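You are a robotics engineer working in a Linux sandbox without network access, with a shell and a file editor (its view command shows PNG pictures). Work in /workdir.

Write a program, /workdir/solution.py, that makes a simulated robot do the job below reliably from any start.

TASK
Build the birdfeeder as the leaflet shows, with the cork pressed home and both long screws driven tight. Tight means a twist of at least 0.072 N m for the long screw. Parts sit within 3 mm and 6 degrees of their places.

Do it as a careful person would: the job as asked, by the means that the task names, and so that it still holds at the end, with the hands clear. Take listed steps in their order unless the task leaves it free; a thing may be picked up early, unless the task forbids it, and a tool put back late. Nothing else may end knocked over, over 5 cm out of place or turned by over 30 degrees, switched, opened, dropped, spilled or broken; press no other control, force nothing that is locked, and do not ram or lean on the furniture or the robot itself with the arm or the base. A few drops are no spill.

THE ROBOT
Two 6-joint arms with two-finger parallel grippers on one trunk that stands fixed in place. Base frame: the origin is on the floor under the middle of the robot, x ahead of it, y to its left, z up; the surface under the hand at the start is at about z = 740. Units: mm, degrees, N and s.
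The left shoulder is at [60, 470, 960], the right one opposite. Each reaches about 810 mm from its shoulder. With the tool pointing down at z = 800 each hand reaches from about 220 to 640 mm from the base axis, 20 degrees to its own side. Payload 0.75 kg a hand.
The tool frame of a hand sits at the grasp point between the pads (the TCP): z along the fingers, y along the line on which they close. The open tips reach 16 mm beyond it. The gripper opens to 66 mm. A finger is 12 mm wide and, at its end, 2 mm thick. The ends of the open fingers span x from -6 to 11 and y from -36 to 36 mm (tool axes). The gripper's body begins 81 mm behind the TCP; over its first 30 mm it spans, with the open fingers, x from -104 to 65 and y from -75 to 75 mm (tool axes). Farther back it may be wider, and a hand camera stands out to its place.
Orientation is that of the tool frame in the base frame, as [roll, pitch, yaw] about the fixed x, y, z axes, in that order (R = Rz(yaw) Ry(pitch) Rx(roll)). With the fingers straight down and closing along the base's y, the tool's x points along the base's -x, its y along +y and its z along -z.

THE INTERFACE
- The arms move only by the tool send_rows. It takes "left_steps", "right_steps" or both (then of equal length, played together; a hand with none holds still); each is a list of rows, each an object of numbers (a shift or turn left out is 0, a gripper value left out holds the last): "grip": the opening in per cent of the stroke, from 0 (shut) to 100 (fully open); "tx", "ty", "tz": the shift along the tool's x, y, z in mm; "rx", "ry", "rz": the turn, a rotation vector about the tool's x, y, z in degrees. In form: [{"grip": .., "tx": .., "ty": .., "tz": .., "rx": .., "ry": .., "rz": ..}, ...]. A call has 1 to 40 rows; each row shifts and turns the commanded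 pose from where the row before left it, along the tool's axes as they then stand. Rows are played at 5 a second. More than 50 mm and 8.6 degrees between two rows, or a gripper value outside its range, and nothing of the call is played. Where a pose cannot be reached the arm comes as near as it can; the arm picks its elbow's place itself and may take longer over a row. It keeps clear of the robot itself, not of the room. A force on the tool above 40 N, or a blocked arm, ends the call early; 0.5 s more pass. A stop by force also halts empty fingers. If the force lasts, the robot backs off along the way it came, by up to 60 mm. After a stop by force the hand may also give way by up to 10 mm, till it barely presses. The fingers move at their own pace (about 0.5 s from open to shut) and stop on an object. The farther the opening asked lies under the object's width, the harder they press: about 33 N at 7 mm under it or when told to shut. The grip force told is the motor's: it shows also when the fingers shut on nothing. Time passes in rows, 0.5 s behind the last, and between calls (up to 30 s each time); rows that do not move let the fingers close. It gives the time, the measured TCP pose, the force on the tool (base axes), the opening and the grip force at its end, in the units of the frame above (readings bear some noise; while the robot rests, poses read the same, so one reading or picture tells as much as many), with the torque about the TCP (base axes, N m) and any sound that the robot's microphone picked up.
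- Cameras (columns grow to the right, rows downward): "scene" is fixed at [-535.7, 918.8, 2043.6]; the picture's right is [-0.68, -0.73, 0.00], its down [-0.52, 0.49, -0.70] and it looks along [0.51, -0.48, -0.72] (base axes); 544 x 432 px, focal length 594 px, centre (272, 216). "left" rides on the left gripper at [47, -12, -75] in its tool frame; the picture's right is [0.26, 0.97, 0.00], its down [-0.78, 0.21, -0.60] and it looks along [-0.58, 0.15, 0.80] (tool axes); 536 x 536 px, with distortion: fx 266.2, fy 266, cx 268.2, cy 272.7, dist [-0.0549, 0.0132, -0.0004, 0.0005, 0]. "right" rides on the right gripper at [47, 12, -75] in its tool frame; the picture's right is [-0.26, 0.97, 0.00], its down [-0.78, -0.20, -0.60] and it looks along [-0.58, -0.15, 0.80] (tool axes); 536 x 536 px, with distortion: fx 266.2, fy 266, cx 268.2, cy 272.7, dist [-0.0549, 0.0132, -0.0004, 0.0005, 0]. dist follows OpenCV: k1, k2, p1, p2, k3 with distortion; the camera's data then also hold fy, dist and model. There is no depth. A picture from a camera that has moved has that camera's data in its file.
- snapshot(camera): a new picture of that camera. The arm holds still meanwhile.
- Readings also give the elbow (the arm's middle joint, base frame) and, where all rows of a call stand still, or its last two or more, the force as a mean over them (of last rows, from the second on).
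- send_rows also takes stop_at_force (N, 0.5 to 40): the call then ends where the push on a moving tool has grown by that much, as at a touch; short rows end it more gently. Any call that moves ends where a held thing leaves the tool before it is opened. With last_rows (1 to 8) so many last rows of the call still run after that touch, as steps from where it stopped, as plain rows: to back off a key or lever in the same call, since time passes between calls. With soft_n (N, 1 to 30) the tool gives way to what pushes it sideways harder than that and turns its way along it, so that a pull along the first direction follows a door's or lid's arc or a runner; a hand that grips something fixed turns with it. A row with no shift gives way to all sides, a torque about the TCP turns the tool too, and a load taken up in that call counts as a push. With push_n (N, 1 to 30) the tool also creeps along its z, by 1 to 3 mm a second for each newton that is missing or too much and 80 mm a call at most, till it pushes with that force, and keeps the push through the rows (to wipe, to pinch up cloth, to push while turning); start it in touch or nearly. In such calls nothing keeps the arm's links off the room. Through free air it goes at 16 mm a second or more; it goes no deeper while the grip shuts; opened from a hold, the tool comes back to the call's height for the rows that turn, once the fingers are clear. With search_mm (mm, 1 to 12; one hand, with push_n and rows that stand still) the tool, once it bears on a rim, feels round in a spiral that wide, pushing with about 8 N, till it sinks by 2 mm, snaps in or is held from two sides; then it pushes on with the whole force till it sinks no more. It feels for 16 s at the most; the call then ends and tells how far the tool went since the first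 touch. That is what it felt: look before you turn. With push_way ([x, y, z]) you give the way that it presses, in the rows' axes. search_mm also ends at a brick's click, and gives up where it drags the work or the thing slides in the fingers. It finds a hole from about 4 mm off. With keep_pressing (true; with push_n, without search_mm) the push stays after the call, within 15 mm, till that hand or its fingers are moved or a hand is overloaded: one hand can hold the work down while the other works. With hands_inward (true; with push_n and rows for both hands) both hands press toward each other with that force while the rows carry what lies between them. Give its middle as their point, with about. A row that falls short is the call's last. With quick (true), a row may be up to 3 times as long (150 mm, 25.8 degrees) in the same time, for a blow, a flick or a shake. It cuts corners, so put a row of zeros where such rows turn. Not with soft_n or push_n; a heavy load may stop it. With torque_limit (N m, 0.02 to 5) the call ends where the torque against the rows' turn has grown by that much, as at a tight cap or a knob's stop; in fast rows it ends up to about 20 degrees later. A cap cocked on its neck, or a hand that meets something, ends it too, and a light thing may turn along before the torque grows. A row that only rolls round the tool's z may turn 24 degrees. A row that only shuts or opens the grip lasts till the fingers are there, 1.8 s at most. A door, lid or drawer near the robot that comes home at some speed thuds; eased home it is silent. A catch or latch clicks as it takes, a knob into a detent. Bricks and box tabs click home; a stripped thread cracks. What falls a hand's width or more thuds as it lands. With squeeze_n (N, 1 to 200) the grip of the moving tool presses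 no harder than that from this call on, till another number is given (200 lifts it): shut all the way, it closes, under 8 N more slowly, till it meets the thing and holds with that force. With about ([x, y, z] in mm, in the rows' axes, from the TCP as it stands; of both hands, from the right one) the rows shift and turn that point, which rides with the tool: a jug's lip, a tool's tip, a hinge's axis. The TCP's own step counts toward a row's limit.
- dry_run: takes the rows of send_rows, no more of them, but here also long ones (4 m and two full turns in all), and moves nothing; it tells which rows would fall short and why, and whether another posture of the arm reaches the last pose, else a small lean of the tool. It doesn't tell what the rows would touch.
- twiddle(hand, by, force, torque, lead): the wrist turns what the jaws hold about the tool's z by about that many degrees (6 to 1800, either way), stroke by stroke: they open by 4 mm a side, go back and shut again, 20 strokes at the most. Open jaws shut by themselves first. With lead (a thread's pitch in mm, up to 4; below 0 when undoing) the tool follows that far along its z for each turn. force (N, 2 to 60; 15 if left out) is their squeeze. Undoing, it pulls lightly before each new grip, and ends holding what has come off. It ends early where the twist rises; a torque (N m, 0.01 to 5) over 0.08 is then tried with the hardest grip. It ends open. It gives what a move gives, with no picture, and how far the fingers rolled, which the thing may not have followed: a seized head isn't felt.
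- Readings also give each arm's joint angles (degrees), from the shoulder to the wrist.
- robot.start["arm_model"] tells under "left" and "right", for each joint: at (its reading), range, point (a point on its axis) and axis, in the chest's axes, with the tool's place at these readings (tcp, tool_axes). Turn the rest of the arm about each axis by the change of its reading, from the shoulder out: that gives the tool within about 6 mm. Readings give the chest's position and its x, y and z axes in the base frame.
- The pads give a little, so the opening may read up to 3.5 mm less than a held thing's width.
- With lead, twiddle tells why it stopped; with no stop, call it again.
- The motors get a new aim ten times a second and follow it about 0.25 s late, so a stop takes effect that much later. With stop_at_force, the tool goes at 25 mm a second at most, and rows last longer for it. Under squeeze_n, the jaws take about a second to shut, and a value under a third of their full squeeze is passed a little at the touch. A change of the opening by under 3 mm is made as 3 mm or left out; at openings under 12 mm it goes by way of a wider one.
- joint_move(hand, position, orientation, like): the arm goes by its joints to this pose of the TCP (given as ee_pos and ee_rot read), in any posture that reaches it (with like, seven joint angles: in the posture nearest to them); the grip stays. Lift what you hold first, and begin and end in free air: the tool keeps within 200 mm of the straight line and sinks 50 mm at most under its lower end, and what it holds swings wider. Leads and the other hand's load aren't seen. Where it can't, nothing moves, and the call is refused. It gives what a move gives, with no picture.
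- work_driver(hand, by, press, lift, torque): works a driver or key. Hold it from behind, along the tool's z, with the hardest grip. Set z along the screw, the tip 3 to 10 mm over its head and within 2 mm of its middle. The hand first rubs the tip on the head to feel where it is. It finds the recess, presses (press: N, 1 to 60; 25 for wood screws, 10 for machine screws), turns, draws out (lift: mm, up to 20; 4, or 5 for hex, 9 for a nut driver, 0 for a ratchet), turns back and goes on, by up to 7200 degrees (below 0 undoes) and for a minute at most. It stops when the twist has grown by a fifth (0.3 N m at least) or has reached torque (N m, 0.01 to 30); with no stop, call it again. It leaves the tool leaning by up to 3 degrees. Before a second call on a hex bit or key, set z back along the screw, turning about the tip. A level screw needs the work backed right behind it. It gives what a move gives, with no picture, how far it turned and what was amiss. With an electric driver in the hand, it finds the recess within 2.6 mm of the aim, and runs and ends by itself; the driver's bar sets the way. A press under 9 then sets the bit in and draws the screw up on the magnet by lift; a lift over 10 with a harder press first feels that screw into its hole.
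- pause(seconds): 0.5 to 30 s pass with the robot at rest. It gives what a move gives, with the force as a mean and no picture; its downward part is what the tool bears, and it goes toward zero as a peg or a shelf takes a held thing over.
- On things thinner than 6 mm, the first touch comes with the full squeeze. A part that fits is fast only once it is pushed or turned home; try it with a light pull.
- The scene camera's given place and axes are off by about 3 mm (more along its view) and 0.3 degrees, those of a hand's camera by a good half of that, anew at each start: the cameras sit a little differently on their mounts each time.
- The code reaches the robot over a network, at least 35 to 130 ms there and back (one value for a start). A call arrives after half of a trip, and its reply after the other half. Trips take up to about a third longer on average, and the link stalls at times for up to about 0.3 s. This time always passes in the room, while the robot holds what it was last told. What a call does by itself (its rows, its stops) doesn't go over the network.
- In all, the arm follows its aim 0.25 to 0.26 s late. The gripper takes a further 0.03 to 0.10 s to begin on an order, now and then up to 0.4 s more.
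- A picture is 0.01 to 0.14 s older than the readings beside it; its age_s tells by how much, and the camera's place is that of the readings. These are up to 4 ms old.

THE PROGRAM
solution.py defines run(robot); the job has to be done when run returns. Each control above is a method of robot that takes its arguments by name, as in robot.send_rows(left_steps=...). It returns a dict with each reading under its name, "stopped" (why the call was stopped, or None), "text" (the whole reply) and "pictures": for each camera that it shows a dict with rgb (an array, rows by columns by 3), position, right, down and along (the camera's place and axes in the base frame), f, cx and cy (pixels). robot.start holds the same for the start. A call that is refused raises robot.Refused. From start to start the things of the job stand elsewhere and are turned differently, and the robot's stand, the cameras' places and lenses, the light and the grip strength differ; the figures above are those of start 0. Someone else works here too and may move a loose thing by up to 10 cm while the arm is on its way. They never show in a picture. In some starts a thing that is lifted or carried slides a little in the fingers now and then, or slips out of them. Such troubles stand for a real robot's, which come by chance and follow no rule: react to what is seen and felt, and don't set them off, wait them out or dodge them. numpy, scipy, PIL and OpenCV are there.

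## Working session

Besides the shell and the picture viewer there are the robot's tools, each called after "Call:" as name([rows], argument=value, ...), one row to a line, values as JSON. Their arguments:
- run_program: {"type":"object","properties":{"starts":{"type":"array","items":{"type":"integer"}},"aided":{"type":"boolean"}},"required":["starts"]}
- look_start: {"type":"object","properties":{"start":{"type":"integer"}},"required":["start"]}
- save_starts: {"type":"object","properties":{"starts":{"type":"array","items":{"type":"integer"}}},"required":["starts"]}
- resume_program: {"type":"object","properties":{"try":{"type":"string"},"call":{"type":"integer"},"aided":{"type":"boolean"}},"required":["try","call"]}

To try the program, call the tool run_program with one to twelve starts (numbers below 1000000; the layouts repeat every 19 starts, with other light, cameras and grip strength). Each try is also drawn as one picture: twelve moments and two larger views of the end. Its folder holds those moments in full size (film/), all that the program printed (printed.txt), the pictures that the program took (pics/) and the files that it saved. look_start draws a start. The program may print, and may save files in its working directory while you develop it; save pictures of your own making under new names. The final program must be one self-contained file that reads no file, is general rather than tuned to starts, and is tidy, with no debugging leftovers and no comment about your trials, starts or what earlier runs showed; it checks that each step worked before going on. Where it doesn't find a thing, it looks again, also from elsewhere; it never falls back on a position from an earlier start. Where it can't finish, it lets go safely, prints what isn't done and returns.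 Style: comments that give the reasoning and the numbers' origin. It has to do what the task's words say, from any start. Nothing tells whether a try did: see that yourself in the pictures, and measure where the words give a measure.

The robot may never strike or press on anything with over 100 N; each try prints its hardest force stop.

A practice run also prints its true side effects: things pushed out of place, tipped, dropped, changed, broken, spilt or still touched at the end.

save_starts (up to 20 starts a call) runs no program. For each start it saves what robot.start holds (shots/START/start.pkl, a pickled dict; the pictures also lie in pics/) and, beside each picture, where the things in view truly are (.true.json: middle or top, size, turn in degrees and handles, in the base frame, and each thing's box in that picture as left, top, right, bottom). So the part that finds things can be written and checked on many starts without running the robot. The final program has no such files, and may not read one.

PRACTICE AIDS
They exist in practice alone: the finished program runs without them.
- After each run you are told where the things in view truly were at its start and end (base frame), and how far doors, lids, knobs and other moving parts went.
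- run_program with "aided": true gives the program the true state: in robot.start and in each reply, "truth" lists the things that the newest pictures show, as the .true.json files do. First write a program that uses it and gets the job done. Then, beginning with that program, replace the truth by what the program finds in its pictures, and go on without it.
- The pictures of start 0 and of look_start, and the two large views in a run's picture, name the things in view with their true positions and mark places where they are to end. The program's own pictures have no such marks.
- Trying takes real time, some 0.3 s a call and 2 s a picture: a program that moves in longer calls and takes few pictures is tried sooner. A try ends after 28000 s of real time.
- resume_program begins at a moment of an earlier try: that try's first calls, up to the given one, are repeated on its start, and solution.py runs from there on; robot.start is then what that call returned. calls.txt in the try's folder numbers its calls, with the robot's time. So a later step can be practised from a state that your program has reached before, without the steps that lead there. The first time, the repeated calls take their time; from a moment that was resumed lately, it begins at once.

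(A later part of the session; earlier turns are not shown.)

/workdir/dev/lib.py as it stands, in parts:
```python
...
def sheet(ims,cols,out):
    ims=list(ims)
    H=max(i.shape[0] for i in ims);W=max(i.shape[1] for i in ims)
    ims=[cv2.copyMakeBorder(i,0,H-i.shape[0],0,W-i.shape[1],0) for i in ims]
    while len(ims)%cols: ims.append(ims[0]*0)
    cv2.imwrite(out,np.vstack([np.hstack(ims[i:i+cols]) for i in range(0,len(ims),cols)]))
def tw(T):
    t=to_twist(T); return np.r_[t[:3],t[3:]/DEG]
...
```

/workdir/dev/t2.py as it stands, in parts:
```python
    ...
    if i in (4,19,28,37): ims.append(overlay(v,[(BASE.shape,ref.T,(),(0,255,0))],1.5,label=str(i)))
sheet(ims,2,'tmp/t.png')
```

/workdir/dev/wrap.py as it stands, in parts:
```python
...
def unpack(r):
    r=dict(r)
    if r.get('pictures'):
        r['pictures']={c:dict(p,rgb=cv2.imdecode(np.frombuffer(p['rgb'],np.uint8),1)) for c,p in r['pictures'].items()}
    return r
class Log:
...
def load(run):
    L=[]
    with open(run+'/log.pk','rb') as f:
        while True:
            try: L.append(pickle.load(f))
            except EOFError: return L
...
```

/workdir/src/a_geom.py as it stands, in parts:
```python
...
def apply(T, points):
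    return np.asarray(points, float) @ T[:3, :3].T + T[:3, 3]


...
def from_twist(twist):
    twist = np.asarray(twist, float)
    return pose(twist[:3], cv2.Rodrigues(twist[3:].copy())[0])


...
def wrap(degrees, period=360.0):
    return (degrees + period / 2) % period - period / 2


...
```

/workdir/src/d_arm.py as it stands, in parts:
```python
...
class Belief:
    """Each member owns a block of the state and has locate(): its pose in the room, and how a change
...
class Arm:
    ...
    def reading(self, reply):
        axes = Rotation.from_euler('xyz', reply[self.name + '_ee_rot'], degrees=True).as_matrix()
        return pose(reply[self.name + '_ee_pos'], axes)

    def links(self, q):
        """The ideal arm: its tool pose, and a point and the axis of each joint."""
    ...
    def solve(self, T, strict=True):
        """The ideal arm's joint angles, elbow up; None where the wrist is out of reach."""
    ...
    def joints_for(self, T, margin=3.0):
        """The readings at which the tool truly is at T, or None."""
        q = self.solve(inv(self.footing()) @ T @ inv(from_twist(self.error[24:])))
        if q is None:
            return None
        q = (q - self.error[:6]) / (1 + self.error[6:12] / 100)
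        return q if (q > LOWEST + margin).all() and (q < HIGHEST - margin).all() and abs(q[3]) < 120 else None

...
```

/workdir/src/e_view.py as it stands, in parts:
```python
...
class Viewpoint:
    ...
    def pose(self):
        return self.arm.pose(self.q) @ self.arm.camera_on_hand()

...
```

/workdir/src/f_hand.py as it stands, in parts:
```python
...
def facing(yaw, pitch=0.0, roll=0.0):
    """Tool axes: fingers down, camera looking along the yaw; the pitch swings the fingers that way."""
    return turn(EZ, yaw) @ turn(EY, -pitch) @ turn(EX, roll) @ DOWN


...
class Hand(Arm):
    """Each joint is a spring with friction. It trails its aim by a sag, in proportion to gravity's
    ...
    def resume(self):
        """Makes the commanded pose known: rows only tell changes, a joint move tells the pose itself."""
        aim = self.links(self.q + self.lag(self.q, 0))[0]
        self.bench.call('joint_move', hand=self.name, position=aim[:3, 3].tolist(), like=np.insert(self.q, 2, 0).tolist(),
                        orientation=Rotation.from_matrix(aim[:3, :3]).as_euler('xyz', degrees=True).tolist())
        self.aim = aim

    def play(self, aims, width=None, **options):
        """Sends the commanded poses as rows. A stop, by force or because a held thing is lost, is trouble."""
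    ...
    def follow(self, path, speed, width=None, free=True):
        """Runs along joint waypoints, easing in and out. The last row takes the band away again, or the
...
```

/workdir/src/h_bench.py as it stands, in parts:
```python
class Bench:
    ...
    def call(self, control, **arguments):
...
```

```bash
cd /workdir && cat > dev/t3.py <<'E'
exec(open('/workdir/dev/lib.py').read())
rec=pickle.load(open(sys.argv[1]+'/rec.pkl','rb'))
import collections
S=collections.defaultdict(list);Q=collections.defaultdict(list)
for n,out,lags in rec:
    print(n,' | '.join(str(np.round(P[:3,3]-G[:3,3],1)) for k,G,P,dq in out))
    for k,G,P,dq in out: S[k].append(np.r_[P[:3,3]-G[:3,3],tw(inv(G)@P)[3:]]); Q[k].append(dq)
for k in S: print(k,np.sqrt(np.mean(np.square(S[k]),0)),np.sqrt(np.mean(np.square(Q[k]),0)))
for n,out,lags in rec[::3]: print(lags.T.ravel())
E
python dev/t3.py runs/009_start1
```

```text
left [ 1.4  1.5 -1.5] | [-0.9  0.2 -3. ] | [-0.5  1.   1. ] | [ 0.6  0.9 -1.1] | [ 0.3 -0.1  2.5] | [-1.   0.4 -0.2] | [-0.8 -0.3  0.5] | [-0.9 -1.5 -2.9] | [-0.1 -1.8  0.9] | [-0.3 -0.1  0.7]
left [0.  0.6 1.9] | [-1.5  0.2  0. ] | [-0.3 -0.8 -0.2] | [ 0.1 -0.6  0.3] | [-0.4  1.1 -0.1] | [-0.4 -0.5 -0.2] | [-0.4 -0.4  0.1] | [0.7 0.4 0.4] | [-0.9  0.3  0.2] | [ 0.3  1.4 -1.8]
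left [ 2.  -1.   0.4] | [-1.1 -0.6  0.2] | [-0.1  0.9  0.7] | [0.4 0.1 0. ] | [-0.6 -0.1 -0.2] | [-0.5  0.3  0. ] | [-0.3 -0.   0.2] | [-0.3  0.2 -0.9] | [-0.3  0.3  0.3] | [ 0.8 -1.1  0.3]
left [-0.8  0.4  0.8] | [-0.6  0.3 -0.8] | [ 1.9  0.  -0.5] | [ 0.   0.3 -0.7] | [ 0.6 -0.6 -0.9] | [ 0.2 -0.   0.6] | [ 0.2 -0.1  0.5] | [-0.7  0.7  0.3] | [ 0.1 -0.7  0.1] | [-0.8  0.5 -0.6]
left [-0.8  0.  -2.4] | [0.3 0.  1.1] | [ 0.1 -0.7 -1.3] | [-0.7  0.6  0.1] | [ 0.5 -0.6  0.7] | [-0.4  0.4  0.3] | [-0.3  0.3  0.7] | [ 0.3  0.6 -0.1] | [ 0.6 -0.8  0.2] | [1.9 0.3 2.3]
left [ 0.7 -1.1 -0.5] | [-1.3  1.2 -0.5] | [ 0.5 -1.6 -0.1] | [-1.   1.5 -1.7] | [-0.6 -0.2 -0.7] | [-0.2 -0.2 -1. ] | [ 0.  -0.  -0.5] | [-0.5 -1.4  0.6] | [0.5 0.6 0.7] | [ 0.5 -0.3  0.3]
left [-0.4  0.4  0.9] | [ 0.7 -0.   0.2] | [0.1 0.5 0. ] | [ 1.4 -0.5  0.1] | [ 0.  -0.   0.5] | [-0.  -0.2  0.2] | [ 0.2 -0.4  0.5] | [ 0.7 -0.1 -0.6] | [-0.3 -0.7 -0.5] | [0.5 0.4 0.5]
left [ 0.2 -0.2 -1.6] | [0.2 0.1 1. ] | [0.  0.8 0.1] | [ 0.1 -0.1  0.8] | [-0.7  0.3 -0.3] | [ 0.2 -0.4 -0.2] | [ 0.2 -0.3 -0.1] | [-1.7  1.6 -0.1] | [ 1.1 -1.1  2.2] | [0.8 0.1 0.6]
left [ 0.5 -0.8  0.4] | [-0.6 -0.3 -0.2] | [-1.4  2.4  0.4] | [-0.4  0.5 -1.8] | [ 0.1 -0.1  0.3] | [-0.6 -0.2  0.2] | [-0.3 -0.2  0.4] | [-1.  -0.7  0.4] | [ 1.7 -1.  -0.2] | [ 0.2  0.2 -0.2]
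left [ 1.3 -1.2  0.9] | [-1.5  0.8 -0.7] | [ 1.  -0.2 -0.4] | [-0.4  0.4  0. ] | [ 0.5  0.6 -0.1] | [-0.2  0.3 -0.6] | [-0.1  0.1 -0.2] | [-0.1  0.1  0.9] | [-0.7 -0.3 -0.9] | [ 0.6  0.4 -0.3]
right [ 1.3  0.2 -1.6] | [-0.8 -0.6 -1.2] | [ 1.5 -0.9 -1.3] | [ 0.2  1.  -2.4] | [0.1 1.2 2. ] | [ 0.  -0.7  1.1] | [ 0.1 -0.3  1. ] | [-0.5 -0.3  1.6] | [ 0.2  0.2 -2. ] | [ 0.  -0.7  0.2]
right [0.7 1.5 1.3] | [-0.6 -1.6  0.7] | [ 0.5  0.5 -1.7] | [0.3 1.1 1.3] | [ 0.  -0.4  0.3] | [-0.1 -1.1  1.6] | [-0.1 -0.7  2. ] | [-0.3  1.5 -1.1] | [-0.2 -0.3  0.3] | [ 0.2 -0.3  0.5]
right [0.7 1.2 1.2] | [-0.8 -1.5 -1. ] | [1.  1.1 0.6] | [0.6 0.6 0.4] | [-1.4 -0.9 -0.4] | [-0.3 -0.3  0.4] | [-0.2 -0.3  0.4] | [-0.5 -0.9 -1.1] | [-0.3 -1.2 -1.3] | [0.5 1.4 0.6]
right [-0.5  0.   0.1] | [1.1 1.2 1.3] | [-0.1 -0.7 -2. ] | [ 1.  -0.8  0.5] | [-0.3 -0.2  0.8] | [-0.9 -0.6 -0.4] | [-0.2  0.1 -0.5] | [-0.1 -1.2 -0.2] | [-0.2 -1.3  0.5] | [0.6 0.5 0.1]
right [ 1.4  1.7 -0.3] | [-0.2 -0.4  0.9] | [-0.4 -0.7 -1.5] | [-0.   0.7  0.8] | [-1.4 -0.2  0.7] | [-0.7 -0.3 -0.5] | [-0.5 -0.1  0. ] | [-0.7  0.4 -0.2] | [-0.4 -0.6 -0.3] | [0.4 0.4 0.7]
right [-0.   0.9  0.8] | [ 0.1 -0.7 -0.1] | [ 0.9  0.7 -0.5] | [-0.2 -0.4 -0.4] | [-0.5 -1.4 -1.1] | [-0.2 -0.6  0.4] | [0.3 0.  0.5] | [-0.9  0.3 -0.1] | [ 0.6 -0.4 -0.4] | [1.  0.  0.1]
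right [-1.4 -0.8  0.3] | [ 0.9  2.2 -1.2] | [-0.6  0.8  0.4] | [ 0.1 -1.7  0. ] | [ 0.3  0.3 -0.7] | [1.  1.1 0.1] | [ 0.9  0.9 -0.2] | [-1.2 -1.  -0.1] | [ 0.8 -0.3 -0.1] | [-0.7 -1.3  0.4]
right [-0.2  0.8  0.7] | [ 0.3 -1.   0.5] | [ 0.3 -0.8 -0.4] | [ 0.3  0.  -0.2] | [-0.1  0.   0.4] | [ 0.4 -0.1  0.6] | [ 0.5 -0.1  0.8] | [-0.2  0.5  0.9] | [-0.3 -0.3 -0.7] | [-0.1 -0.5 -0.3]
right [ 0.  -0.8  0.3] | [0.5 0.3 0.6] | [ 0.2 -1.   0.1] | [-0.2  0.2 -0.1] | [-0.6  0.2 -0.6] | [-0.4 -0.6  1.1] | [-0.2 -0.2  1.6] | [ 0.   0.3 -3.1] | [0.6 0.7 0.2] | [-0.5 -0.   0.2]
right [-1.3 -0.6  0.4] | [ 0.6 -0.4  0.3] | [0.6 0.7 1.2] | [-0.5 -0.7 -1.2] | [ 0.3 -0.9 -1.1] | [-1.   0.1 -0.2] | [-0.8  0.3  0.2] | [-0.6  1.3  0.3] | [-0.7 -0.4 -0.6] | [-0.1  0.4 -0.4]
fast [0.97 0.93 1.1  0.22 0.15 0.16] [0.06 0.16 0.23 0.12 0.22 0.15]
20 [0.84 0.9  1.01 0.19 0.16 0.17] [0.08 0.16 0.29 0.14 0.25 0.18]
10 [0.79 0.98 0.92 0.16 0.16 0.14] [0.09 0.16 0.22 0.09 0.22 0.17]
5 [0.57 0.76 0.97 0.15 0.13 0.16] [0.07 0.11 0.18 0.1  0.15 0.16]
2 [0.59 0.62 0.93 0.18 0.11 0.11] [0.05 0.13 0.2  0.09 0.2  0.12]
0 [0.53 0.51 0.64 0.13 0.13 0.14] [0.04 0.11 0.13 0.08 0.18 0.15]
wait [0.41 0.34 0.73 0.15 0.09 0.15] [0.04 0.1  0.13 0.06 0.23 0.14]
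(1, 0, 0) [0.73 0.89 1.16 0.16 0.17 0.1 ] [0.09 0.17 0.16 0.1  0.21 0.11]
(1, 1, 0) [0.65 0.77 0.85 0.15 0.13 0.14] [0.06 0.1  0.18 0.08 0.18 0.12]
(0, 0, 1) [0.68 0.68 0.77 0.2  0.15 0.18] [0.07 0.11 0.13 0.09 0.2  0.16]
[ 0.07 -0.15 -0.25  0.17  0.18  0.05  0.37  0.14  0.38  0.07  0.17  0.23]
[ 0.11  0.25 -0.43  0.04  0.04  0.24  0.35  0.08  0.41  0.08  0.21  0.19]
[ 0.11  0.17 -0.42  0.08  0.09  0.2   0.35  0.08  0.43  0.08  0.21  0.18]
[ 0.19  0.34 -0.79 -0.07  0.49  0.29  0.36  0.09  0.44  0.07  0.21  0.2 ]
[ 0.05  0.04 -0.41 -0.15  0.27  0.22  0.21  0.08  0.28  0.09  0.08  0.36]
[ 0.13  0.2  -0.74 -0.11  0.51  0.31  0.23  0.08  0.33  0.09  0.07  0.33]
[ 0.08  0.21 -0.79 -0.07  0.54 -0.    0.23  0.09  0.35  0.09  0.07  0.34]
```

```bash
cd /workdir && cat > dev/t4.py <<'E'
exec(open('/workdir/dev/lib.py').read()); exec(open('/workdir/dev/wrap.py').read())
def series(run):
    L=load(run); B=Belief(); st=unpack(L[0][2]); A={n:Arm(B,n,st) for n in ('left','right')}
    aim={}; out={'left':[],'right':[]}; q={n:A[n].q for n in A}; t=0
    for i,(n,k,r) in enumerate(L[1:],1):
        if 'left_ee_pos' not in r: continue
        cm={h:[] for h in A}
        if n=='joint_move': aim[k['hand']]=pose(k['position'],Rotation.from_euler('xyz',k['orientation'],degrees=True).as_matrix())
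        for h in A:
            for row in k.get(h+'_steps',[]):
                aim[h]=aim[h]@from_twist([row.get(a,0)*(DEG if a[0]=='r' else 1) for a in ('tx','ty','tz','rx','ry','rz')]); cm[h].append(A[h].solve(aim[h],False))
            qn=A[h].solve(A[h].reading(r),False)
            if h in aim: out[h].append(dict(i=i,n=n,q0=q[h],q=qn,cmd=np.array(cm[h]),aim=A[h].solve(aim[h],False),t0=t,t=r['t'],F=r[h+'_force'],M=r[h+'_wrist_torque']))
            q[h]=qn
        t=r['t']
    return out,A
if __name__=='__main__':
  out,A=series(sys.argv[1])
  for s in out['left'][:62]:
    if len(s['cmd']): print(s['i'],len(s['cmd']),'%.1f'%(s['t']-s['t0']-0.2*len(s['cmd'])),'dq',s['q']-s['q0'],'hold lag',s['cmd'][-2]-s['q'],'end lag',s['aim']-s['q'])
    else: print(s['i'],s['n'],'dq',s['q']-s['q0'],'end lag',s['aim']-s['q'])
E
python dev/t4.py runs/009_start1
```

```text
3 joint_move dq [-0.   -0.06  0.09 -0.   -0.03 -0.  ] end lag [ 0.   -0.98 -0.54  0.    0.05  0.  ]
4 40 0.8 dq [  16.13   25.37  -37.03  -19.52   13.82 -125.81] hold lag [ 0.36 -0.49 -1.07 -0.1   0.01 -0.23] end lag [ 0.36 -0.49 -1.07 -0.1   0.01 -0.23]
5 2 0.6 dq [ 0.01 -0.04  0.07 -0.03 -0.23  0.02] hold lag [ 0.35 -0.45 -1.15 -0.08  0.24 -0.25] end lag [ 0.1  -1.44 -0.6   0.14  0.02  0.17]
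6 11 0.6 dq [ 0.04 -0.21  8.15  0.94 -7.59  2.76] hold lag [ 0.44 -0.53 -0.33 -0.19  0.02  0.55] end lag [ 0.18 -1.51 -0.89 -0.38  0.24  0.14]
7 9 0.6 dq [-0.01  0.02  1.22 -0.55 -1.31  0.6 ] hold lag [-0.06 -0.21 -0.67 -0.16  0.    0.35] end lag [ 0.13 -1.19 -1.1  -0.1   0.14 -0.05]
8 9 0.6 dq [ 0.01  0.63  0.19  0.02 -0.64  0.37] hold lag [ 0.5  -0.47 -0.53 -0.03 -0.03  0.23] end lag [ 0.23 -1.45 -0.9  -0.1   0.1  -0.14]
9 7 0.6 dq [ 0.   -0.27  0.35  0.13 -0.43 -0.36] hold lag [ 0.52 -2.17 -0.38 -0.18 -0.14 -0.04] end lag [ 0.25 -1.19 -0.74 -0.23 -0.    0.3 ]
10 8 0.5 dq [ 0.13  0.17  0.63 -0.15 -0.41  0.58] hold lag [ 0.4  -0.29 -0.72 -0.15 -0.08  0.2 ] end lag [ 0.14 -1.18 -1.09 -0.08  0.07 -0.06]
11 pause dq [ 0.01  0.07 -0.23 -0.01  0.09  0.06] end lag [ 0.13 -1.25 -0.87 -0.07 -0.02 -0.11]
12 pause dq [ 0.01  0.04 -0.12  0.    0.07 -0.02] end lag [ 0.12 -1.29 -0.75 -0.07 -0.1  -0.1 ]
13 6 0.6 dq [-0.01  0.42 -0.14 -0.03 -0.4  -0.29] hold lag [-0.26 -0.63 -1.34  0.04  0.25 -0.23] end lag [ 0.01 -1.54 -0.98 -0.03  0.39  0.01]
14 7 0.6 dq [-0.12 -0.52  0.21  0.04 -0.07 -0.22] hold lag [-0.35 -2.24 -0.37  0.03  0.49 -0.02] end lag [-0.01 -1.36 -0.75 -0.05  0.36  0.22]
15 7 0.7 dq [ 0.01 -0.   -0.18  0.18  0.54  0.23] hold lag [ 0.45 -0.41 -1.22 -0.13  0.35  0.34] end lag [ 0.08 -1.29 -0.83 -0.21  0.17  0.11]
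16 13 0.5 dq [ -0.02  -0.26 -10.5   -0.42  10.14  -3.45] hold lag [ 0.35 -0.66 -1.   -0.02  0.39 -0.21] end lag [ 0.1  -1.55 -0.61  0.05  0.22  0.02]
17 12 0.7 dq [  2.1  -17.82  29.89   4.52 -12.75   2.84] hold lag [ 0.51 -1.71 -0.51  0.01  0.15  0.11] end lag [ 0.14 -0.93 -0.89 -0.06  0.32 -0.12]
18 11 0.6 dq [ 0.27  1.97  4.92 -0.36 -6.06  1.7 ] hold lag [ 0.35 -0.23 -0.46 -0.11 -0.17  0.07] end lag [-0.02 -1.   -0.83 -0.04 -0.01 -0.15]
19 11 0.6 dq [-0.19  0.87  0.53 -0.04 -1.62  0.18] hold lag [-0.39 -0.39 -0.22 -0.16 -0.21  0.17] end lag [-0.01 -1.16 -0.59 -0.1  -0.04 -0.06]
20 8 0.6 dq [ 0.03  0.24  0.49 -0.06 -0.74  0.42] hold lag [ 0.31 -0.42 -0.1  -0.18 -0.28  0.07] end lag [ 0.01 -1.18 -0.47 -0.11 -0.11 -0.16]
21 7 0.6 dq [-0.04  0.05  0.62 -0.08 -0.36  0.06] hold lag [-0.36 -0.36 -0.28 -0.15 -0.46  0.1 ] end lag [ 0.02 -1.12 -0.65 -0.08 -0.29 -0.13]
22 7 0.6 dq [ 0.02  0.12  0.18  0.09 -0.72  0.08] hold lag [ 0.05 -0.34 -0.3  -0.23 -0.15  0.1 ] end lag [-0.   -1.1  -0.67 -0.19  0.02 -0.13]
23 pause dq [-0.01 -0.03  0.01  0.    0.02 -0.01] end lag [ 0.   -1.07 -0.69 -0.19  0.01 -0.12]
24 pause dq [ 0.   -0.01 -0.01  0.    0.01 -0.  ] end lag [ 0.   -1.06 -0.68 -0.19 -0.01 -0.11]
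25 6 0.6 dq [-0.22  0.03 -0.1  -0.12  0.01 -0.3 ] hold lag [-0.26 -0.24 -1.13 -0.15  0.25 -0.16] end lag [ 0.12 -1.   -0.75 -0.08  0.08  0.06]
26 6 0.6 dq [ 0.07 -0.22  0.4   0.12 -0.06  0.18] hold lag [ 0.42 -1.67 -0.51 -0.22  0.17  0.15] end lag [ 0.04 -0.91 -0.9  -0.21  0.07 -0.05]
27 7 0.6 dq [ 0.03  0.35 -0.36 -0.11  0.43 -0.04] hold lag [ 0.54 -0.43 -1.22 -0.14  0.08  0.29] end lag [ 0.16 -1.17 -0.85 -0.07 -0.12  0.08]
28 13 0.6 dq [ 0.27 -3.4  -6.37  0.37  8.95 -2.52] hold lag [ 0.31 -1.4  -1.71  0.09  0.36 -0.12] end lag [-0.06 -0.67 -1.32  0.02  0.18  0.09]
29 36 0.6 dq [-10.17 -10.49  15.58  18.61  -1.05 106.79] hold lag [-0.25 -1.52 -0.25  0.25 -0.07  0.44] end lag [ 0.13 -0.9  -0.65  0.17  0.12  0.24]
30 11 0.6 dq [ 0.35  1.86  5.21  0.16 -6.98 -0.22] hold lag [ 0.33 -0.14 -0.41  0.2   0.07  0.06] end lag [-0.04 -0.77 -0.82  0.12  0.27  0.26]
31 11 0.5 dq [-0.47  0.8   0.75  0.1  -1.13 -0.3 ] hold lag [-0.2  -0.17 -0.26 -0.08 -0.37  0.1 ] end lag [ 0.16 -0.81 -0.66  0.   -0.17  0.3 ]
32 9 0.9 dq [ 0.18  0.39  0.54 -0.09 -1.21  0.24] hold lag [ 0.51 -0.21 -0.25 -0.04 -0.18  0.33] end lag [ 0.15 -0.85 -0.66  0.05  0.01  0.13]
33 7 0.6 dq [ 0.15  0.2   0.33 -0.07 -0.61 -0.27] hold lag [ 0.37 -0.12 -0.44  0.07 -0.02  0.09] end lag [ 0.01 -0.75 -0.84  0.12  0.18  0.28]
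34 6 0.6 dq [-0.1   0.25  0.    0.17  0.    0.13] hold lag [-0.26 -0.19 -0.35  0.04 -0.29  0.37] end lag [ 0.1  -0.83 -0.72 -0.05 -0.09  0.18]
35 pause dq [ 0.03 -0.03  0.   -0.04 -0.06  0.04] end lag [ 0.07 -0.8  -0.73 -0.   -0.03  0.14]
36 pause dq [-0.    0.02 -0.04 -0.    0.01 -0.  ] end lag [ 0.07 -0.82 -0.69  0.   -0.05  0.14]
37 6 0.6 dq [-0.03  0.22 -0.13 -0.2   0.   -0.08] hold lag [-0.34 -0.31 -1.12  0.05 -0.24 -0.08] end lag [ 0.01 -0.95 -0.72  0.14 -0.05  0.1 ]
38 6 0.6 dq [-0.14 -0.28  0.19  0.1   0.04  0.04] hold lag [-0.32 -1.5  -0.28  0.16 -0.38 -0.25] end lag [ 0.04 -0.86 -0.69  0.08 -0.19 -0.06]
39 6 0.8 dq [ 0.19 -0.09 -0.11  0.02 -0.37 -0.11] hold lag [ 0.4  -1.45 -1.1   0.16  0.23 -0.05] end lag [ 0.04 -0.81 -0.7   0.08  0.29  0.15]
40 13 0.7 dq [-0.02 -3.68 -6.19 -0.27  9.81  0.74] hold lag [-0.1  -1.34 -1.26  0.14  0.61  0.29] end lag [ 0.05 -0.71 -0.86  0.21  0.41  0.09]
41 33 0.8 dq [  -4.06   -0.6     1.49   10.25   -8.38 -112.8 ] hold lag [-0.35 -1.36 -0.3   0.31 -0.48 -0.39] end lag [ 0.01 -0.73 -0.71  0.24 -0.25 -0.2 ]
42 11 0.6 dq [ 0.03  2.53  4.55  0.7  -7.19 -2.21] hold lag [ 0.38 -0.03 -0.61  0.18 -0.16 -0.1 ] end lag [ 0.02 -0.66 -1.02  0.11  0.08  0.1 ]
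43 10 0.6 dq [-0.26  0.66  0.96  0.07 -1.7  -0.65] hold lag [-0.17 -0.15 -0.44  0.24  0.01  0.13] end lag [ 0.19 -0.79 -0.85  0.17  0.24  0.33]
44 8 0.6 dq [ 0.23  0.43  0.39  0.   -0.37  0.13] hold lag [ 0.44 -0.25 -0.35  0.34 -0.31  0.37] end lag [ 0.09 -0.89 -0.76  0.26 -0.08  0.17]
45 7 0.6 dq [-0.04  0.3   0.21  0.16 -0.79 -0.23] hold lag [-0.26 -0.34 -0.33  0.28 -0.04  0.05] end lag [ 0.09 -0.98 -0.74  0.2   0.19  0.24]
46 6 0.6 dq [ 0.   -0.04  0.16  0.02 -0.05  0.06] hold lag [ 0.25 -1.03 -0.3   0.3  -0.24  0.15] end lag [ 0.1  -0.85 -0.7   0.22 -0.01  0.13]
47 pause dq [ 0.01  0.02 -0.01  0.   -0.01  0.01] end lag [ 0.1  -0.87 -0.69  0.22 -0.    0.13]
48 pause dq [0. 0. 0. 0. 0. 0.] end lag [ 0.1  -0.87 -0.69  0.22 -0.    0.13]
49 6 0.6 dq [-0.1   0.07 -0.07  0.01  0.27 -0.29] hold lag [-0.26 -0.19 -1.18  0.24 -0.25  0.15] end lag [ 0.09 -0.82 -0.77  0.21 -0.22  0.34]
50 6 0.8 dq [-0.02 -0.05  0.12 -0.   -0.41  0.16] hold lag [-0.33 -1.52 -0.28  0.26 -0.1   0.34] end lag [ 0.03 -0.88 -0.69  0.23  0.13  0.15]
51 6 0.6 dq [ 0.18  0.02 -0.11 -0.1   0.53  0.34] hold lag [ 0.36 -1.61 -1.07  0.29 -0.    0.18] end lag [ 0.   -0.98 -0.66  0.31 -0.23 -0.01]
52 13 0.6 dq [-0.18 -4.19 -5.84 -0.77  9.21  2.2 ] hold lag [-0.19 -1.24 -1.39  0.06  0.28  0.5 ] end lag [ 0.16 -0.61 -0.98  0.14  0.08  0.32]
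53 14 0.6 dq [  8.43  22.86 -37.85 -10.61  15.82  13.73] hold lag [ 0.44 -0.26 -1.71 -0.15  0.5   0.52] end lag [ 0.1  -1.05 -1.3  -0.07  0.29  0.33]
54 10 0.5 dq [-0.01  0.69  5.74 -0.23 -6.55 -0.34] hold lag [-0.22 -0.3  -0.55 -0.03 -0.23  0.18] end lag [ 0.08 -1.1  -0.96  0.05 -0.02  0.36]
55 11 0.7 dq [-0.03  0.31  1.82 -0.02 -2.24  0.07] hold lag [-0.33 -0.45 -0.61  0.23  0.06 -0.06] end lag [ 0.01 -1.24 -1.03  0.15  0.28  0.13]
56 7 0.6 dq [ 0.07  0.05  0.61  0.16 -0.5   0.01] hold lag [ 0.37 -0.22 -0.88  0.14 -0.03 -0.08] end lag [ 0.02 -1.01 -1.3   0.06  0.19  0.11]
57 7 0.6 dq [-0.06  0.11  0.27  0.01 -0.68 -0.29] hold lag [-0.3  -0.29 -0.62  0.02  0.06  0.09] end lag [ 0.05 -1.08 -1.04  0.04  0.27  0.28]
58 7 0.6 dq [ 0.02  0.04  0.39 -0.   -0.12  0.1 ] hold lag [ 0.29 -0.23 -0.76 -0.01 -0.1   0.4 ] end lag [ 0.04 -1.02 -1.18  0.05  0.12  0.21]
59 pause dq [ 0.   -0.01 -0.04 -0.    0.05  0.  ] end lag [ 0.04 -1.01 -1.14  0.05  0.07  0.21]
60 pause dq [-0.    0.03 -0.07 -0.    0.04 -0.  ] end lag [ 0.04 -1.04 -1.07  0.05  0.03  0.21]
61 6 0.6 dq [-0.15  0.12 -0.06 -0.02 -0.14 -0.35] hold lag [-0.25 -0.2  -1.71  0.03  0.02  0.28] end lag [ 0.1  -0.99 -1.29  0.08  0.24  0.47]
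62 6 0.6 dq [-0.02 -0.01 -0.03  0.06 -0.09  0.27] hold lag [ 0.15 -1.95 -0.51  0.05 -0.02  0.41] end lag [ 0.1  -1.16 -0.94  0.02  0.19  0.23]
63 6 0.6 dq [-0.01 -0.28 -0.1  -0.07  0.18  0.12] hold lag [ 0.6  -1.7  -0.74 -0.    0.43  0.41] end lag [ 0.26 -0.9  -0.98  0.08  0.22  0.23]
64 13 0.6 dq [ 0.3  -1.39 -8.92 -0.21 10.46  0.55] hold lag [ 0.4  -1.49 -1.56  0.16  0.29  0.4 ] end lag [ 0.05 -0.7  -1.13  0.25  0.07  0.22]
```

```bash
cd /workdir && cat > dev/t5.py <<'E'
__name__='x'
exec(open('/workdir/dev/t4.py').read())
import matplotlib; matplotlib.use('Agg'); import matplotlib.pyplot as plt
out,A=series(sys.argv[1])
def grav(a,q):
    T,p,ax=a.links(q); W=[((p[1]+p[2])/2,.8,2),((p[2]+p[3])/2,.6,3),(apply(T,(0,0,-120)),.9,6)]; t=np.zeros(6)
    for at,m,j in W:
        r=at-p[:j]; t[:j]+=9.81e-3*m*(ax[:j,1]*r[:,0]-ax[:j,0]*r[:,1])
    return t
fig,axs=plt.subplots(4,6,figsize=(22,14))
for hi,h in enumerate(out):
    a=A[h]; S=[s for s in out[h] if len(s['cmd'])>3]
    tau=[];G=[]
    for s in S:
        T,p,ax=a.links(s['q']); tau.append(np.einsum('jk,jk->j',ax,np.cross((T[:3,3]-p)/1000,s['F'])+s['M'])); G.append(grav(a,s['q']))
    tau=np.array(tau);G=np.array(G); lag=np.array([s['aim']-s['q'] for s in S]); hold=np.array([s['cmd'][-2]-s['q'] for s in S]); way=np.sign([s['cmd'][-2]-s['cmd'][-1] for s in S]); Q=np.array([s['q'] for s in S]); dq=np.array([s['q']-s['q0'] for s in S])
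    for j in range(6):
        X=np.c_[np.ones(len(S)),tau[:,j],G[:,j]]; c=np.linalg.lstsq(X,lag[:,j],rcond=None)[0]
        print(h,j+1,c,'res %.3f'%np.std(lag[:,j]-X@c),'sd %.3f'%np.std(lag[:,j]))
        axs[hi*2,j].plot(tau[:,j],lag[:,j]-c[2]*G[:,j],'.')
        for w,col in ((1,'r'),(-1,'b')):
            m=way[:,j]==w; axs[hi*2+1,j].scatter(Q[m,j],(hold+Hand.SAG*G)[m,j],c=col,s=4+20*(np.abs(dq[m,j])>1))
plt.tight_layout(); plt.savefig('tmp/t.png',dpi=80)
E
python dev/t5.py runs/009_start1
```

```text
Traceback (most recent call last):
  File "/workdir/dev/t5.py", line 3, in <module>
    import matplotlib; matplotlib.use('Agg'); import matplotlib.pyplot as plt
    ^^^^^^^^^^^^^^^^^
ModuleNotFoundError: No module named 'matplotlib'
```

View /workdir/tmp/t.png

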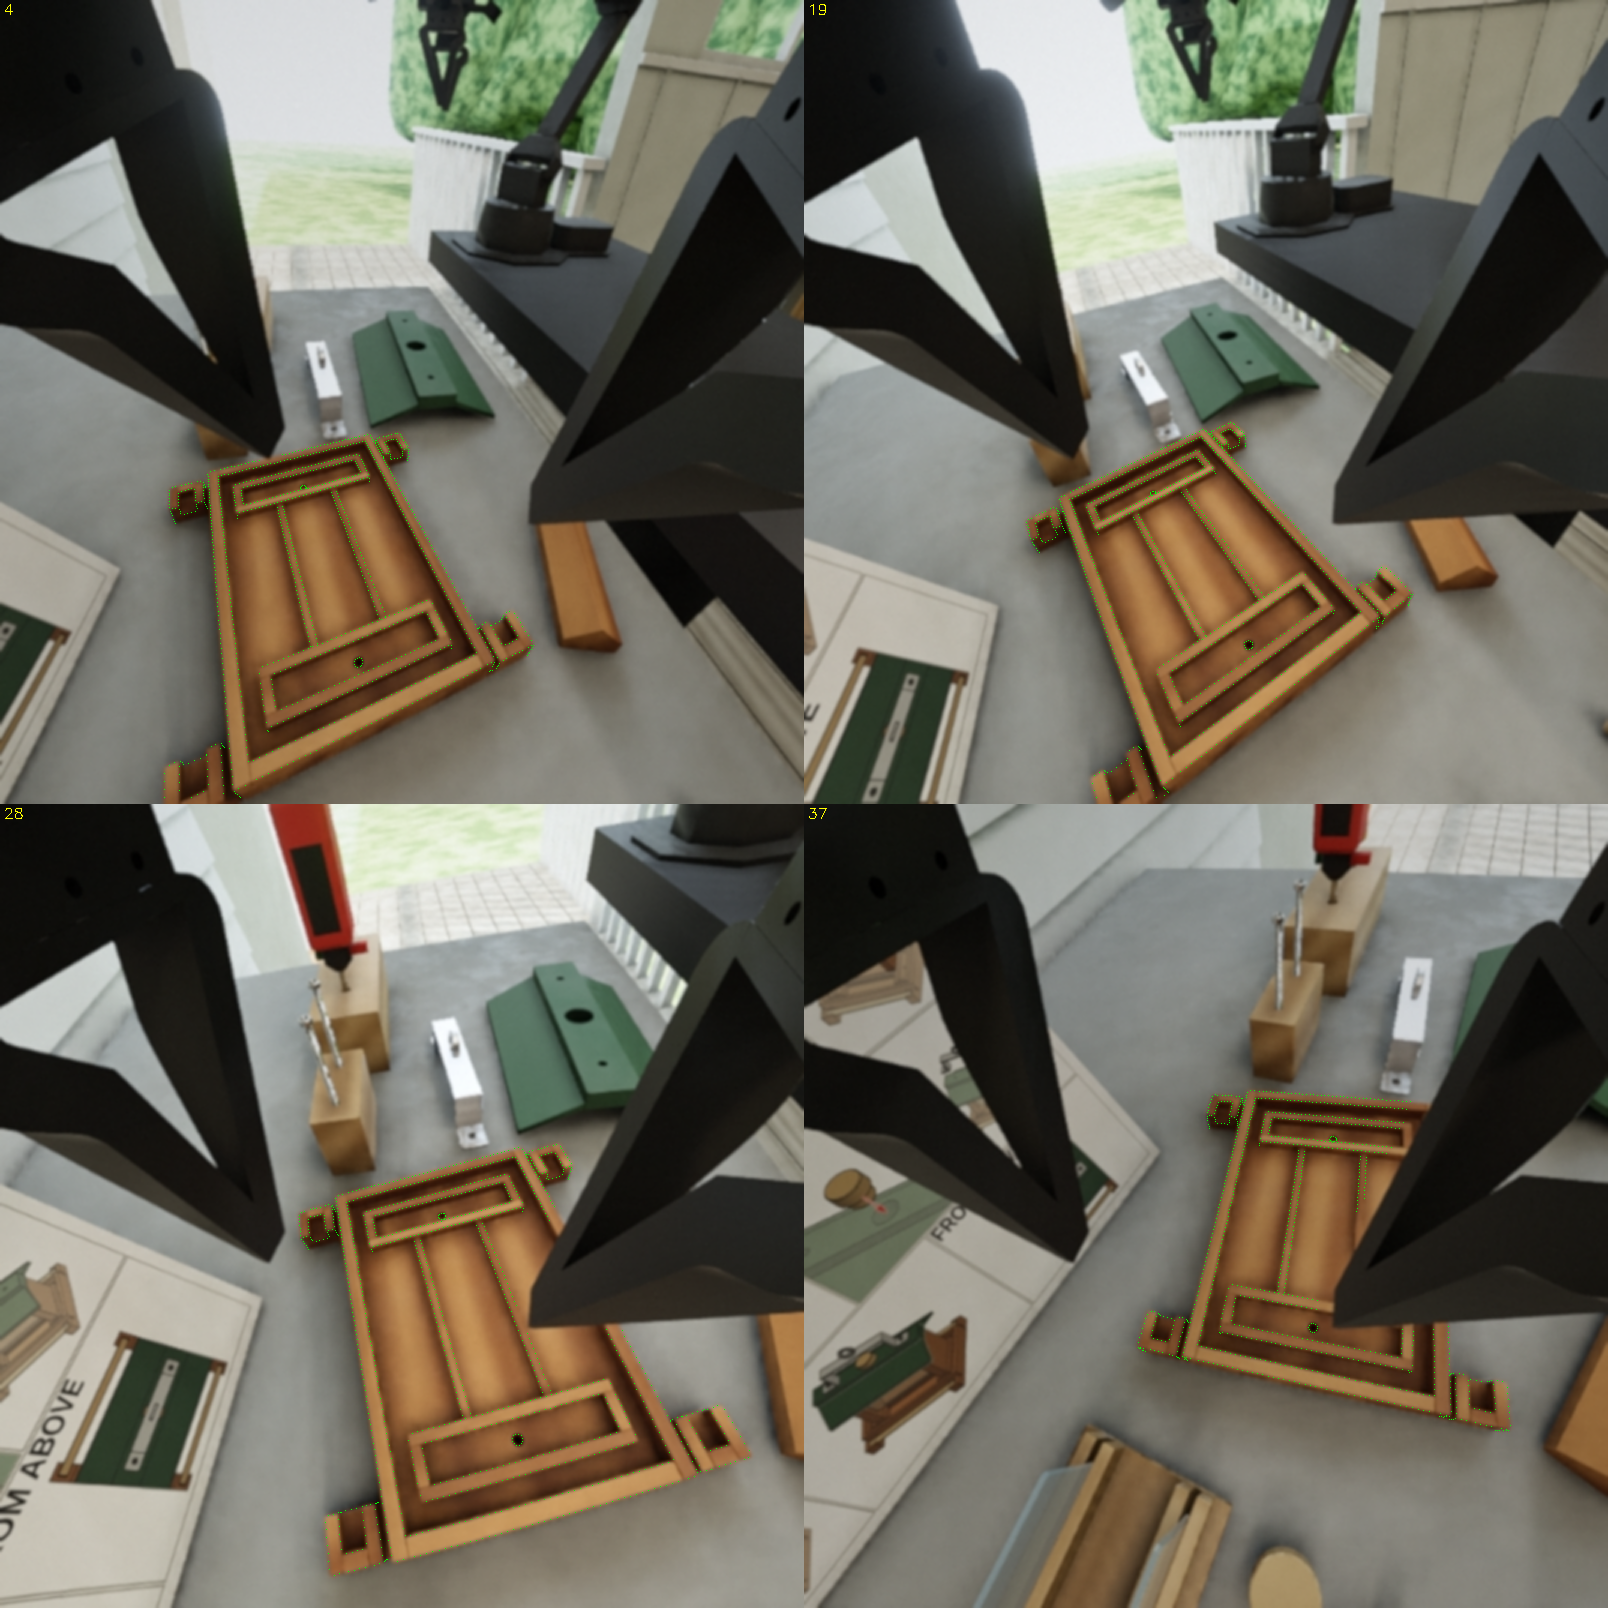

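```bash
cd /workdir && cat >> dev/lib.py <<'E'
def scatter(sets,label='',W=300,H=240):
    im=np.full((H,W,3),255,np.uint8); X=np.concatenate([s[0] for s in sets]); Y=np.concatenate([s[1] for s in sets])
    x0,x1,y0,y1=X.min(),X.max()+1e-6,Y.min(),Y.max()+1e-6
    for x,y,c in sets:
        for a,b in zip(x,y): cv2.circle(im,(int(5+(a-x0)/(x1-x0)*(W-10)),int(H-5-(b-y0)/(y1-y0)*(H-25))),2,c,-1)
    cv2.putText(im,'%s x%.2f..%.2f y%.2f..%.2f'%(label,x0,x1,y0,y1),(2,12),0,.4,(0,0,0)); cv2.rectangle(im,(0,0),(W-1,H-1),(150,150,150)); return im
E
python - <<'E'
s=open('/workdir/dev/t5.py').read()
s=s.replace("import matplotlib; matplotlib.use('Agg'); import matplotlib.pyplot as plt\n","").replace("fig,axs=plt.subplots(4,6,figsize=(22,14))","ims={}")
i=s.index("        axs[hi*2,j]")
s=s[:i]+'''        ims[hi*2,j]=scatter([(tau[:,j],lag[:,j]-c[2]*G[:,j],(0,0,0))],h[0]+str(j+1))
        ims[hi*2+1,j]=scatter([(Q[m,j],(hold+Hand.SAG*G)[m,j],col) for m,col in ((way[:,j]==1,(0,0,255)),(way[:,j]==-1,(255,0,0)))])
sheet([ims[k] for k in sorted(ims)],6,'tmp/t.png')
'''
open('/workdir/dev/t5.py','w').write(s)
E
python dev/t5.py runs/009_start1
```

```text
left 1 [ 0.1  -0.07  0.  ] res 0.089 sd 0.093
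left 2 [ 0.26  0.07 -0.17] res 0.191 sd 0.251
left 3 [ 1.08 -0.05 -0.62] res 0.226 sd 0.250
left 4 [ 0.06 -0.18 -0.81] res 0.086 sd 0.139
left 5 [ 0.19 -0.07  0.12] res 0.196 sd 0.208
left 6 [ 0.15 -0.91 -0.  ] res 0.166 sd 0.176
right 1 [ 0.05 -0.04  0.  ] res 0.067 sd 0.069
right 2 [ 0.1   0.02 -0.16] res 0.173 sd 0.238
right 3 [ 2.4  -0.03 -0.99] res 0.274 sd 0.300
right 4 [-0.03 -0.17 -0.51] res 0.087 sd 0.110
right 5 [ 0.23 -0.09 -0.28] res 0.194 sd 0.218
right 6 [ 0.07 -0.96 -0.  ] res 0.171 sd 0.181
```

View /workdir/tmp/t.png

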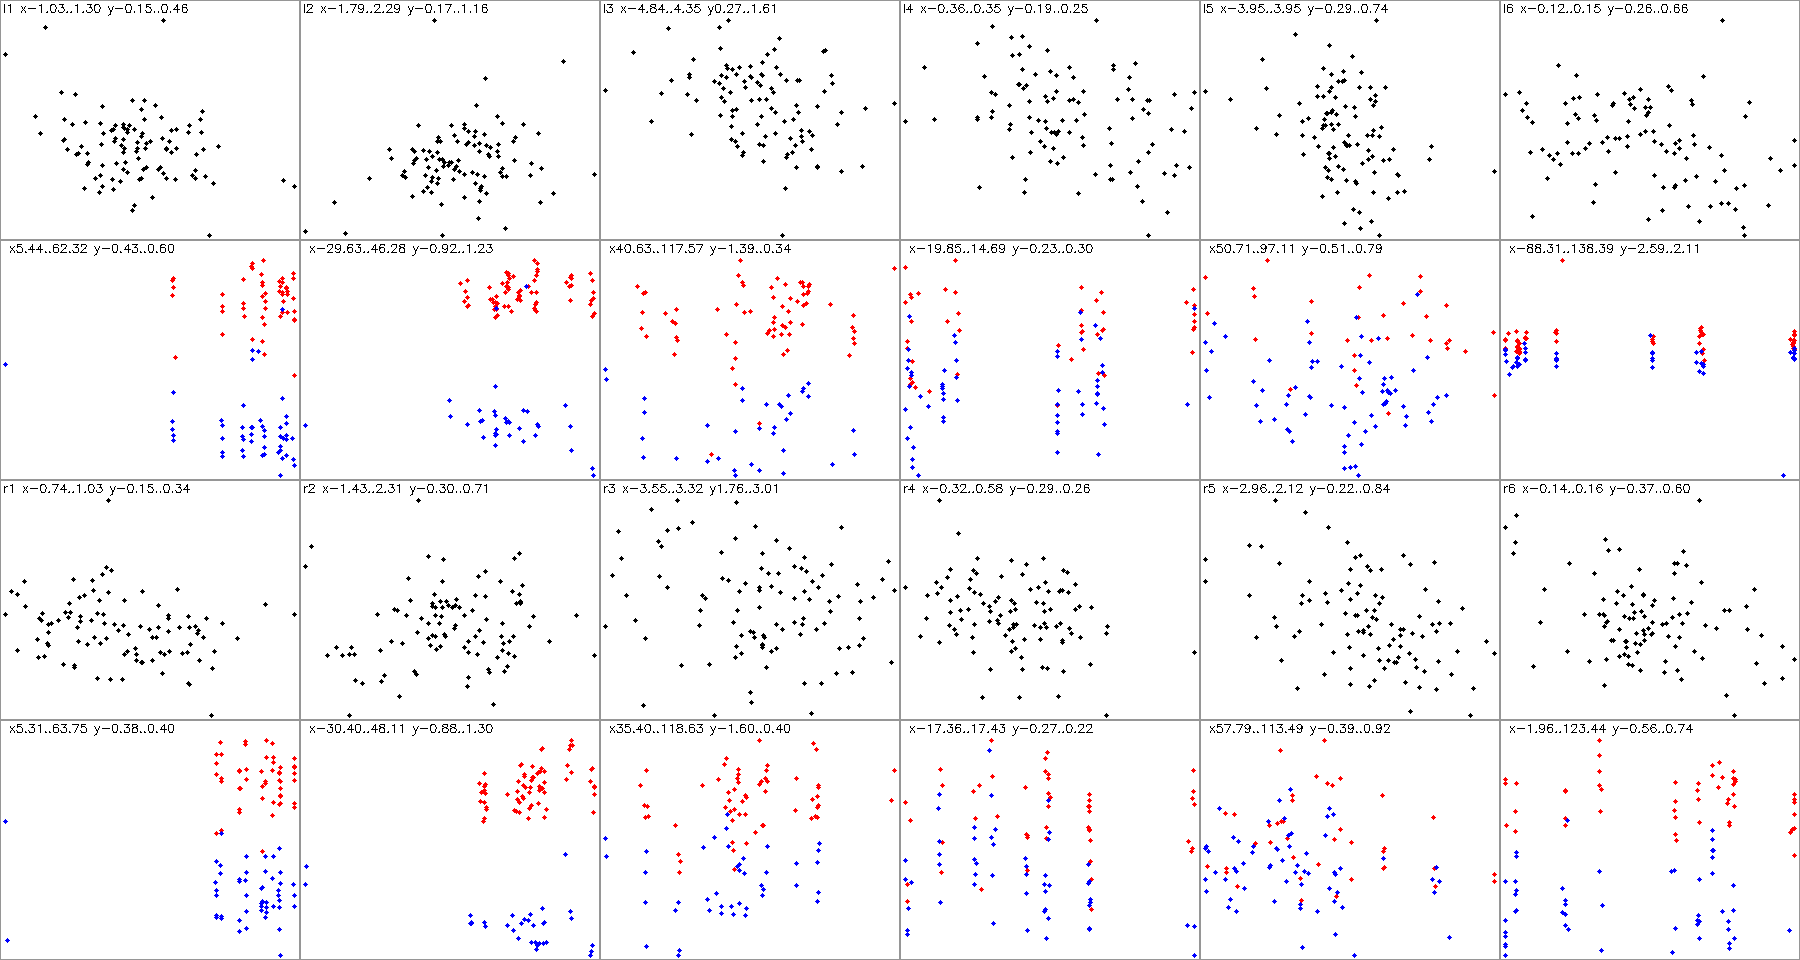

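```bash
cd /workdir && cat > solution.py <<'E'
exec(open('/workdir/dev/lib.py').read())
exec(open('/workdir/dev/wrap.py').read())
def run(robot):
    r=Log(robot); b=Bench(r); h=b.left
    h.follow([h.joints_for(pose((350,60,900),facing(-30)))],FAST)
    h.resume()
    q=h.solve(h.aim)
    # joint-space staircase of the aim: every joint moves one way
    d=np.array([0.04,0.05,0.07,0.05,-0.1,0.08])
    h.play([h.links(q+d*k*5)[0] for k in range(1,6)]); q=q+25*d
    for k in range(40):
        q=q+d; h.play([h.links(q)[0]])
    for k in range(20):
        q=q+4*d; h.play([h.links(q)[0]])
    for k in range(30):
        q=q-2*d; h.play([h.links(q)[0]])
    for k in range(6):
        h.play([h.links(q+d*j*8)[0] for j in range(1,6)])
        h.play([h.links(q+d*j*8)[0] for j in range(4,-1,-1)])
    for k in range(4):
        h.play([h.links(q+d*j*8)[0] for j in range(1,6)])
        aim=h.links(q)[0]
        b.call('joint_move', hand='left', position=aim[:3, 3].tolist(), like=np.insert(q, 2, 0).tolist(), orientation=Rotation.from_matrix(aim[:3, :3]).as_euler('xyz', degrees=True).tolist()); h.aim=aim
    print(r.n,r.real,time.time()-r.t0,r.last['t'])
E
```

```text
(no output)
```

Call:
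run_program(starts=[1])

```text
start 1: the program ran to its end; ended at 107 s after 114 calls; force stops 0; side effects: none; picture: runs/010_start1/film.png
truly, at the start (base frame, mm): feeder base middle [467.0, 62.0, 754.0], turned 90.0 degrees; seed wedge middle [246.0, 108.0, 756.0], turned -82.0 degrees; feeder gable middle [495.0, 433.0, 790.0], turned -121.0 degrees; clear pane middle [460.0, 265.0, 782.0], turned -90.0 degrees; feeder perch middle [261.0, 302.0, 746.0], turned -89.0 degrees; feeder gable middle [364.0, 489.0, 790.0], turned -107.0 degrees; clear pane middle [520.0, 265.0, 782.0], turned -90.0 degrees; feeder perch middle [390.0, 337.0, 746.0], turned -88.0 degrees; green feeder roof middle [312.0, -206.0, 761.0], turned -90.0 degrees; feeder hanger middle [444.0, -233.0, 771.0], turned -96.0 degrees; filler cork middle [489.0, -102.0, 752.0], turned 147.0 degrees; long screw middle [530.0, -160.0, 812.0], turned -90.0 degrees; long screw middle [530.0, -210.0, 812.0], turned -90.0 degrees; electric cross screwdriver middle [529.0, -333.0, 899.0], turned -90.0 degrees; way bar (green end pushed in: it drives in; red: o middle [524.0, -333.0, 848.0], slid to 5.0 (shut -5.0, open 5.0); cross screwdriver middle [530.0, -416.0, 841.0], turned -90.0 degrees
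truly, at the end (base frame, mm): feeder base middle [467.0, 62.0, 754.0], turned 90.0 degrees; seed wedge middle [246.0, 108.0, 756.0], turned -82.0 degrees; feeder gable middle [495.0, 433.0, 790.0], turned -121.0 degrees; clear pane middle [460.0, 265.0, 782.0], turned -90.0 degrees; feeder perch middle [261.0, 302.0, 746.0], turned -89.0 degrees; feeder gable middle [364.0, 489.0, 790.0], turned -107.0 degrees; clear pane middle [520.0, 265.0, 782.0], turned -90.0 degrees; feeder perch middle [390.0, 337.0, 746.0], turned -88.0 degrees; green feeder roof middle [312.0, -206.0, 761.0], turned -90.0 degrees; feeder hanger middle [444.0, -233.0, 771.0], turned -96.0 degrees; filler cork middle [489.0, -102.0, 752.0], turned 147.0 degrees; long screw middle [530.0, -160.0, 812.0], turned -90.0 degrees; long screw middle [530.0, -210.0, 812.0], turned -90.0 degrees; electric cross screwdriver middle [529.0, -333.0, 899.0], turned -90.0 degrees; way bar (green end pushed in: it drives in; red: o middle [524.0, -333.0, 848.0], slid to 5.0 (shut -5.0, open 5.0); cross screwdriver middle [530.0, -416.0, 841.0], turned -90.0 degrees
truly, parts that move: way bar (green end pushed in: it drives in; red: o slides from -5 (shut) to 5 (open) mm: 5 at the start, 5 to 5 on the way, 5 at the end
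114 49.821879863739014 49.98809051513672 106.7
```

```bash
cd /workdir && cat > dev/t6.py <<'E'
__name__='x'
exec(open('/workdir/dev/t4.py').read())
out,A=series(sys.argv[1]); S=out['left'][3:]; a=A['left']
lag=np.array([s['aim']-s['q'] for s in S]); n=np.arange(len(S)); Q=np.array([s['q'] for s in S])
tau=[]
for s in S:
    T,p,ax=a.links(s['q']); tau.append(np.einsum('jk,jk->j',ax,np.cross((T[:3,3]-p)/1000,s['F'])+s['M']))
tau=np.array(tau)
E=np.array([np.r_[a.links(s['q'])[0][:3,3]-a.links(s['aim'])[0][:3,3],tw(inv(a.links(s['aim'])[0])@a.links(s['q'])[0])[3:]] for s in S])
sheet([scatter([(n,Y[:,j],(0,0,0))],l+str(j+1),W=580,H=240) for Y,l in ((lag,'lag'),(tau,'tau'),(E,'cart')) for j in range(6)],3,'tmp/t.png')
E
python dev/t6.py runs/010_start1
```

```text
(no output)
```

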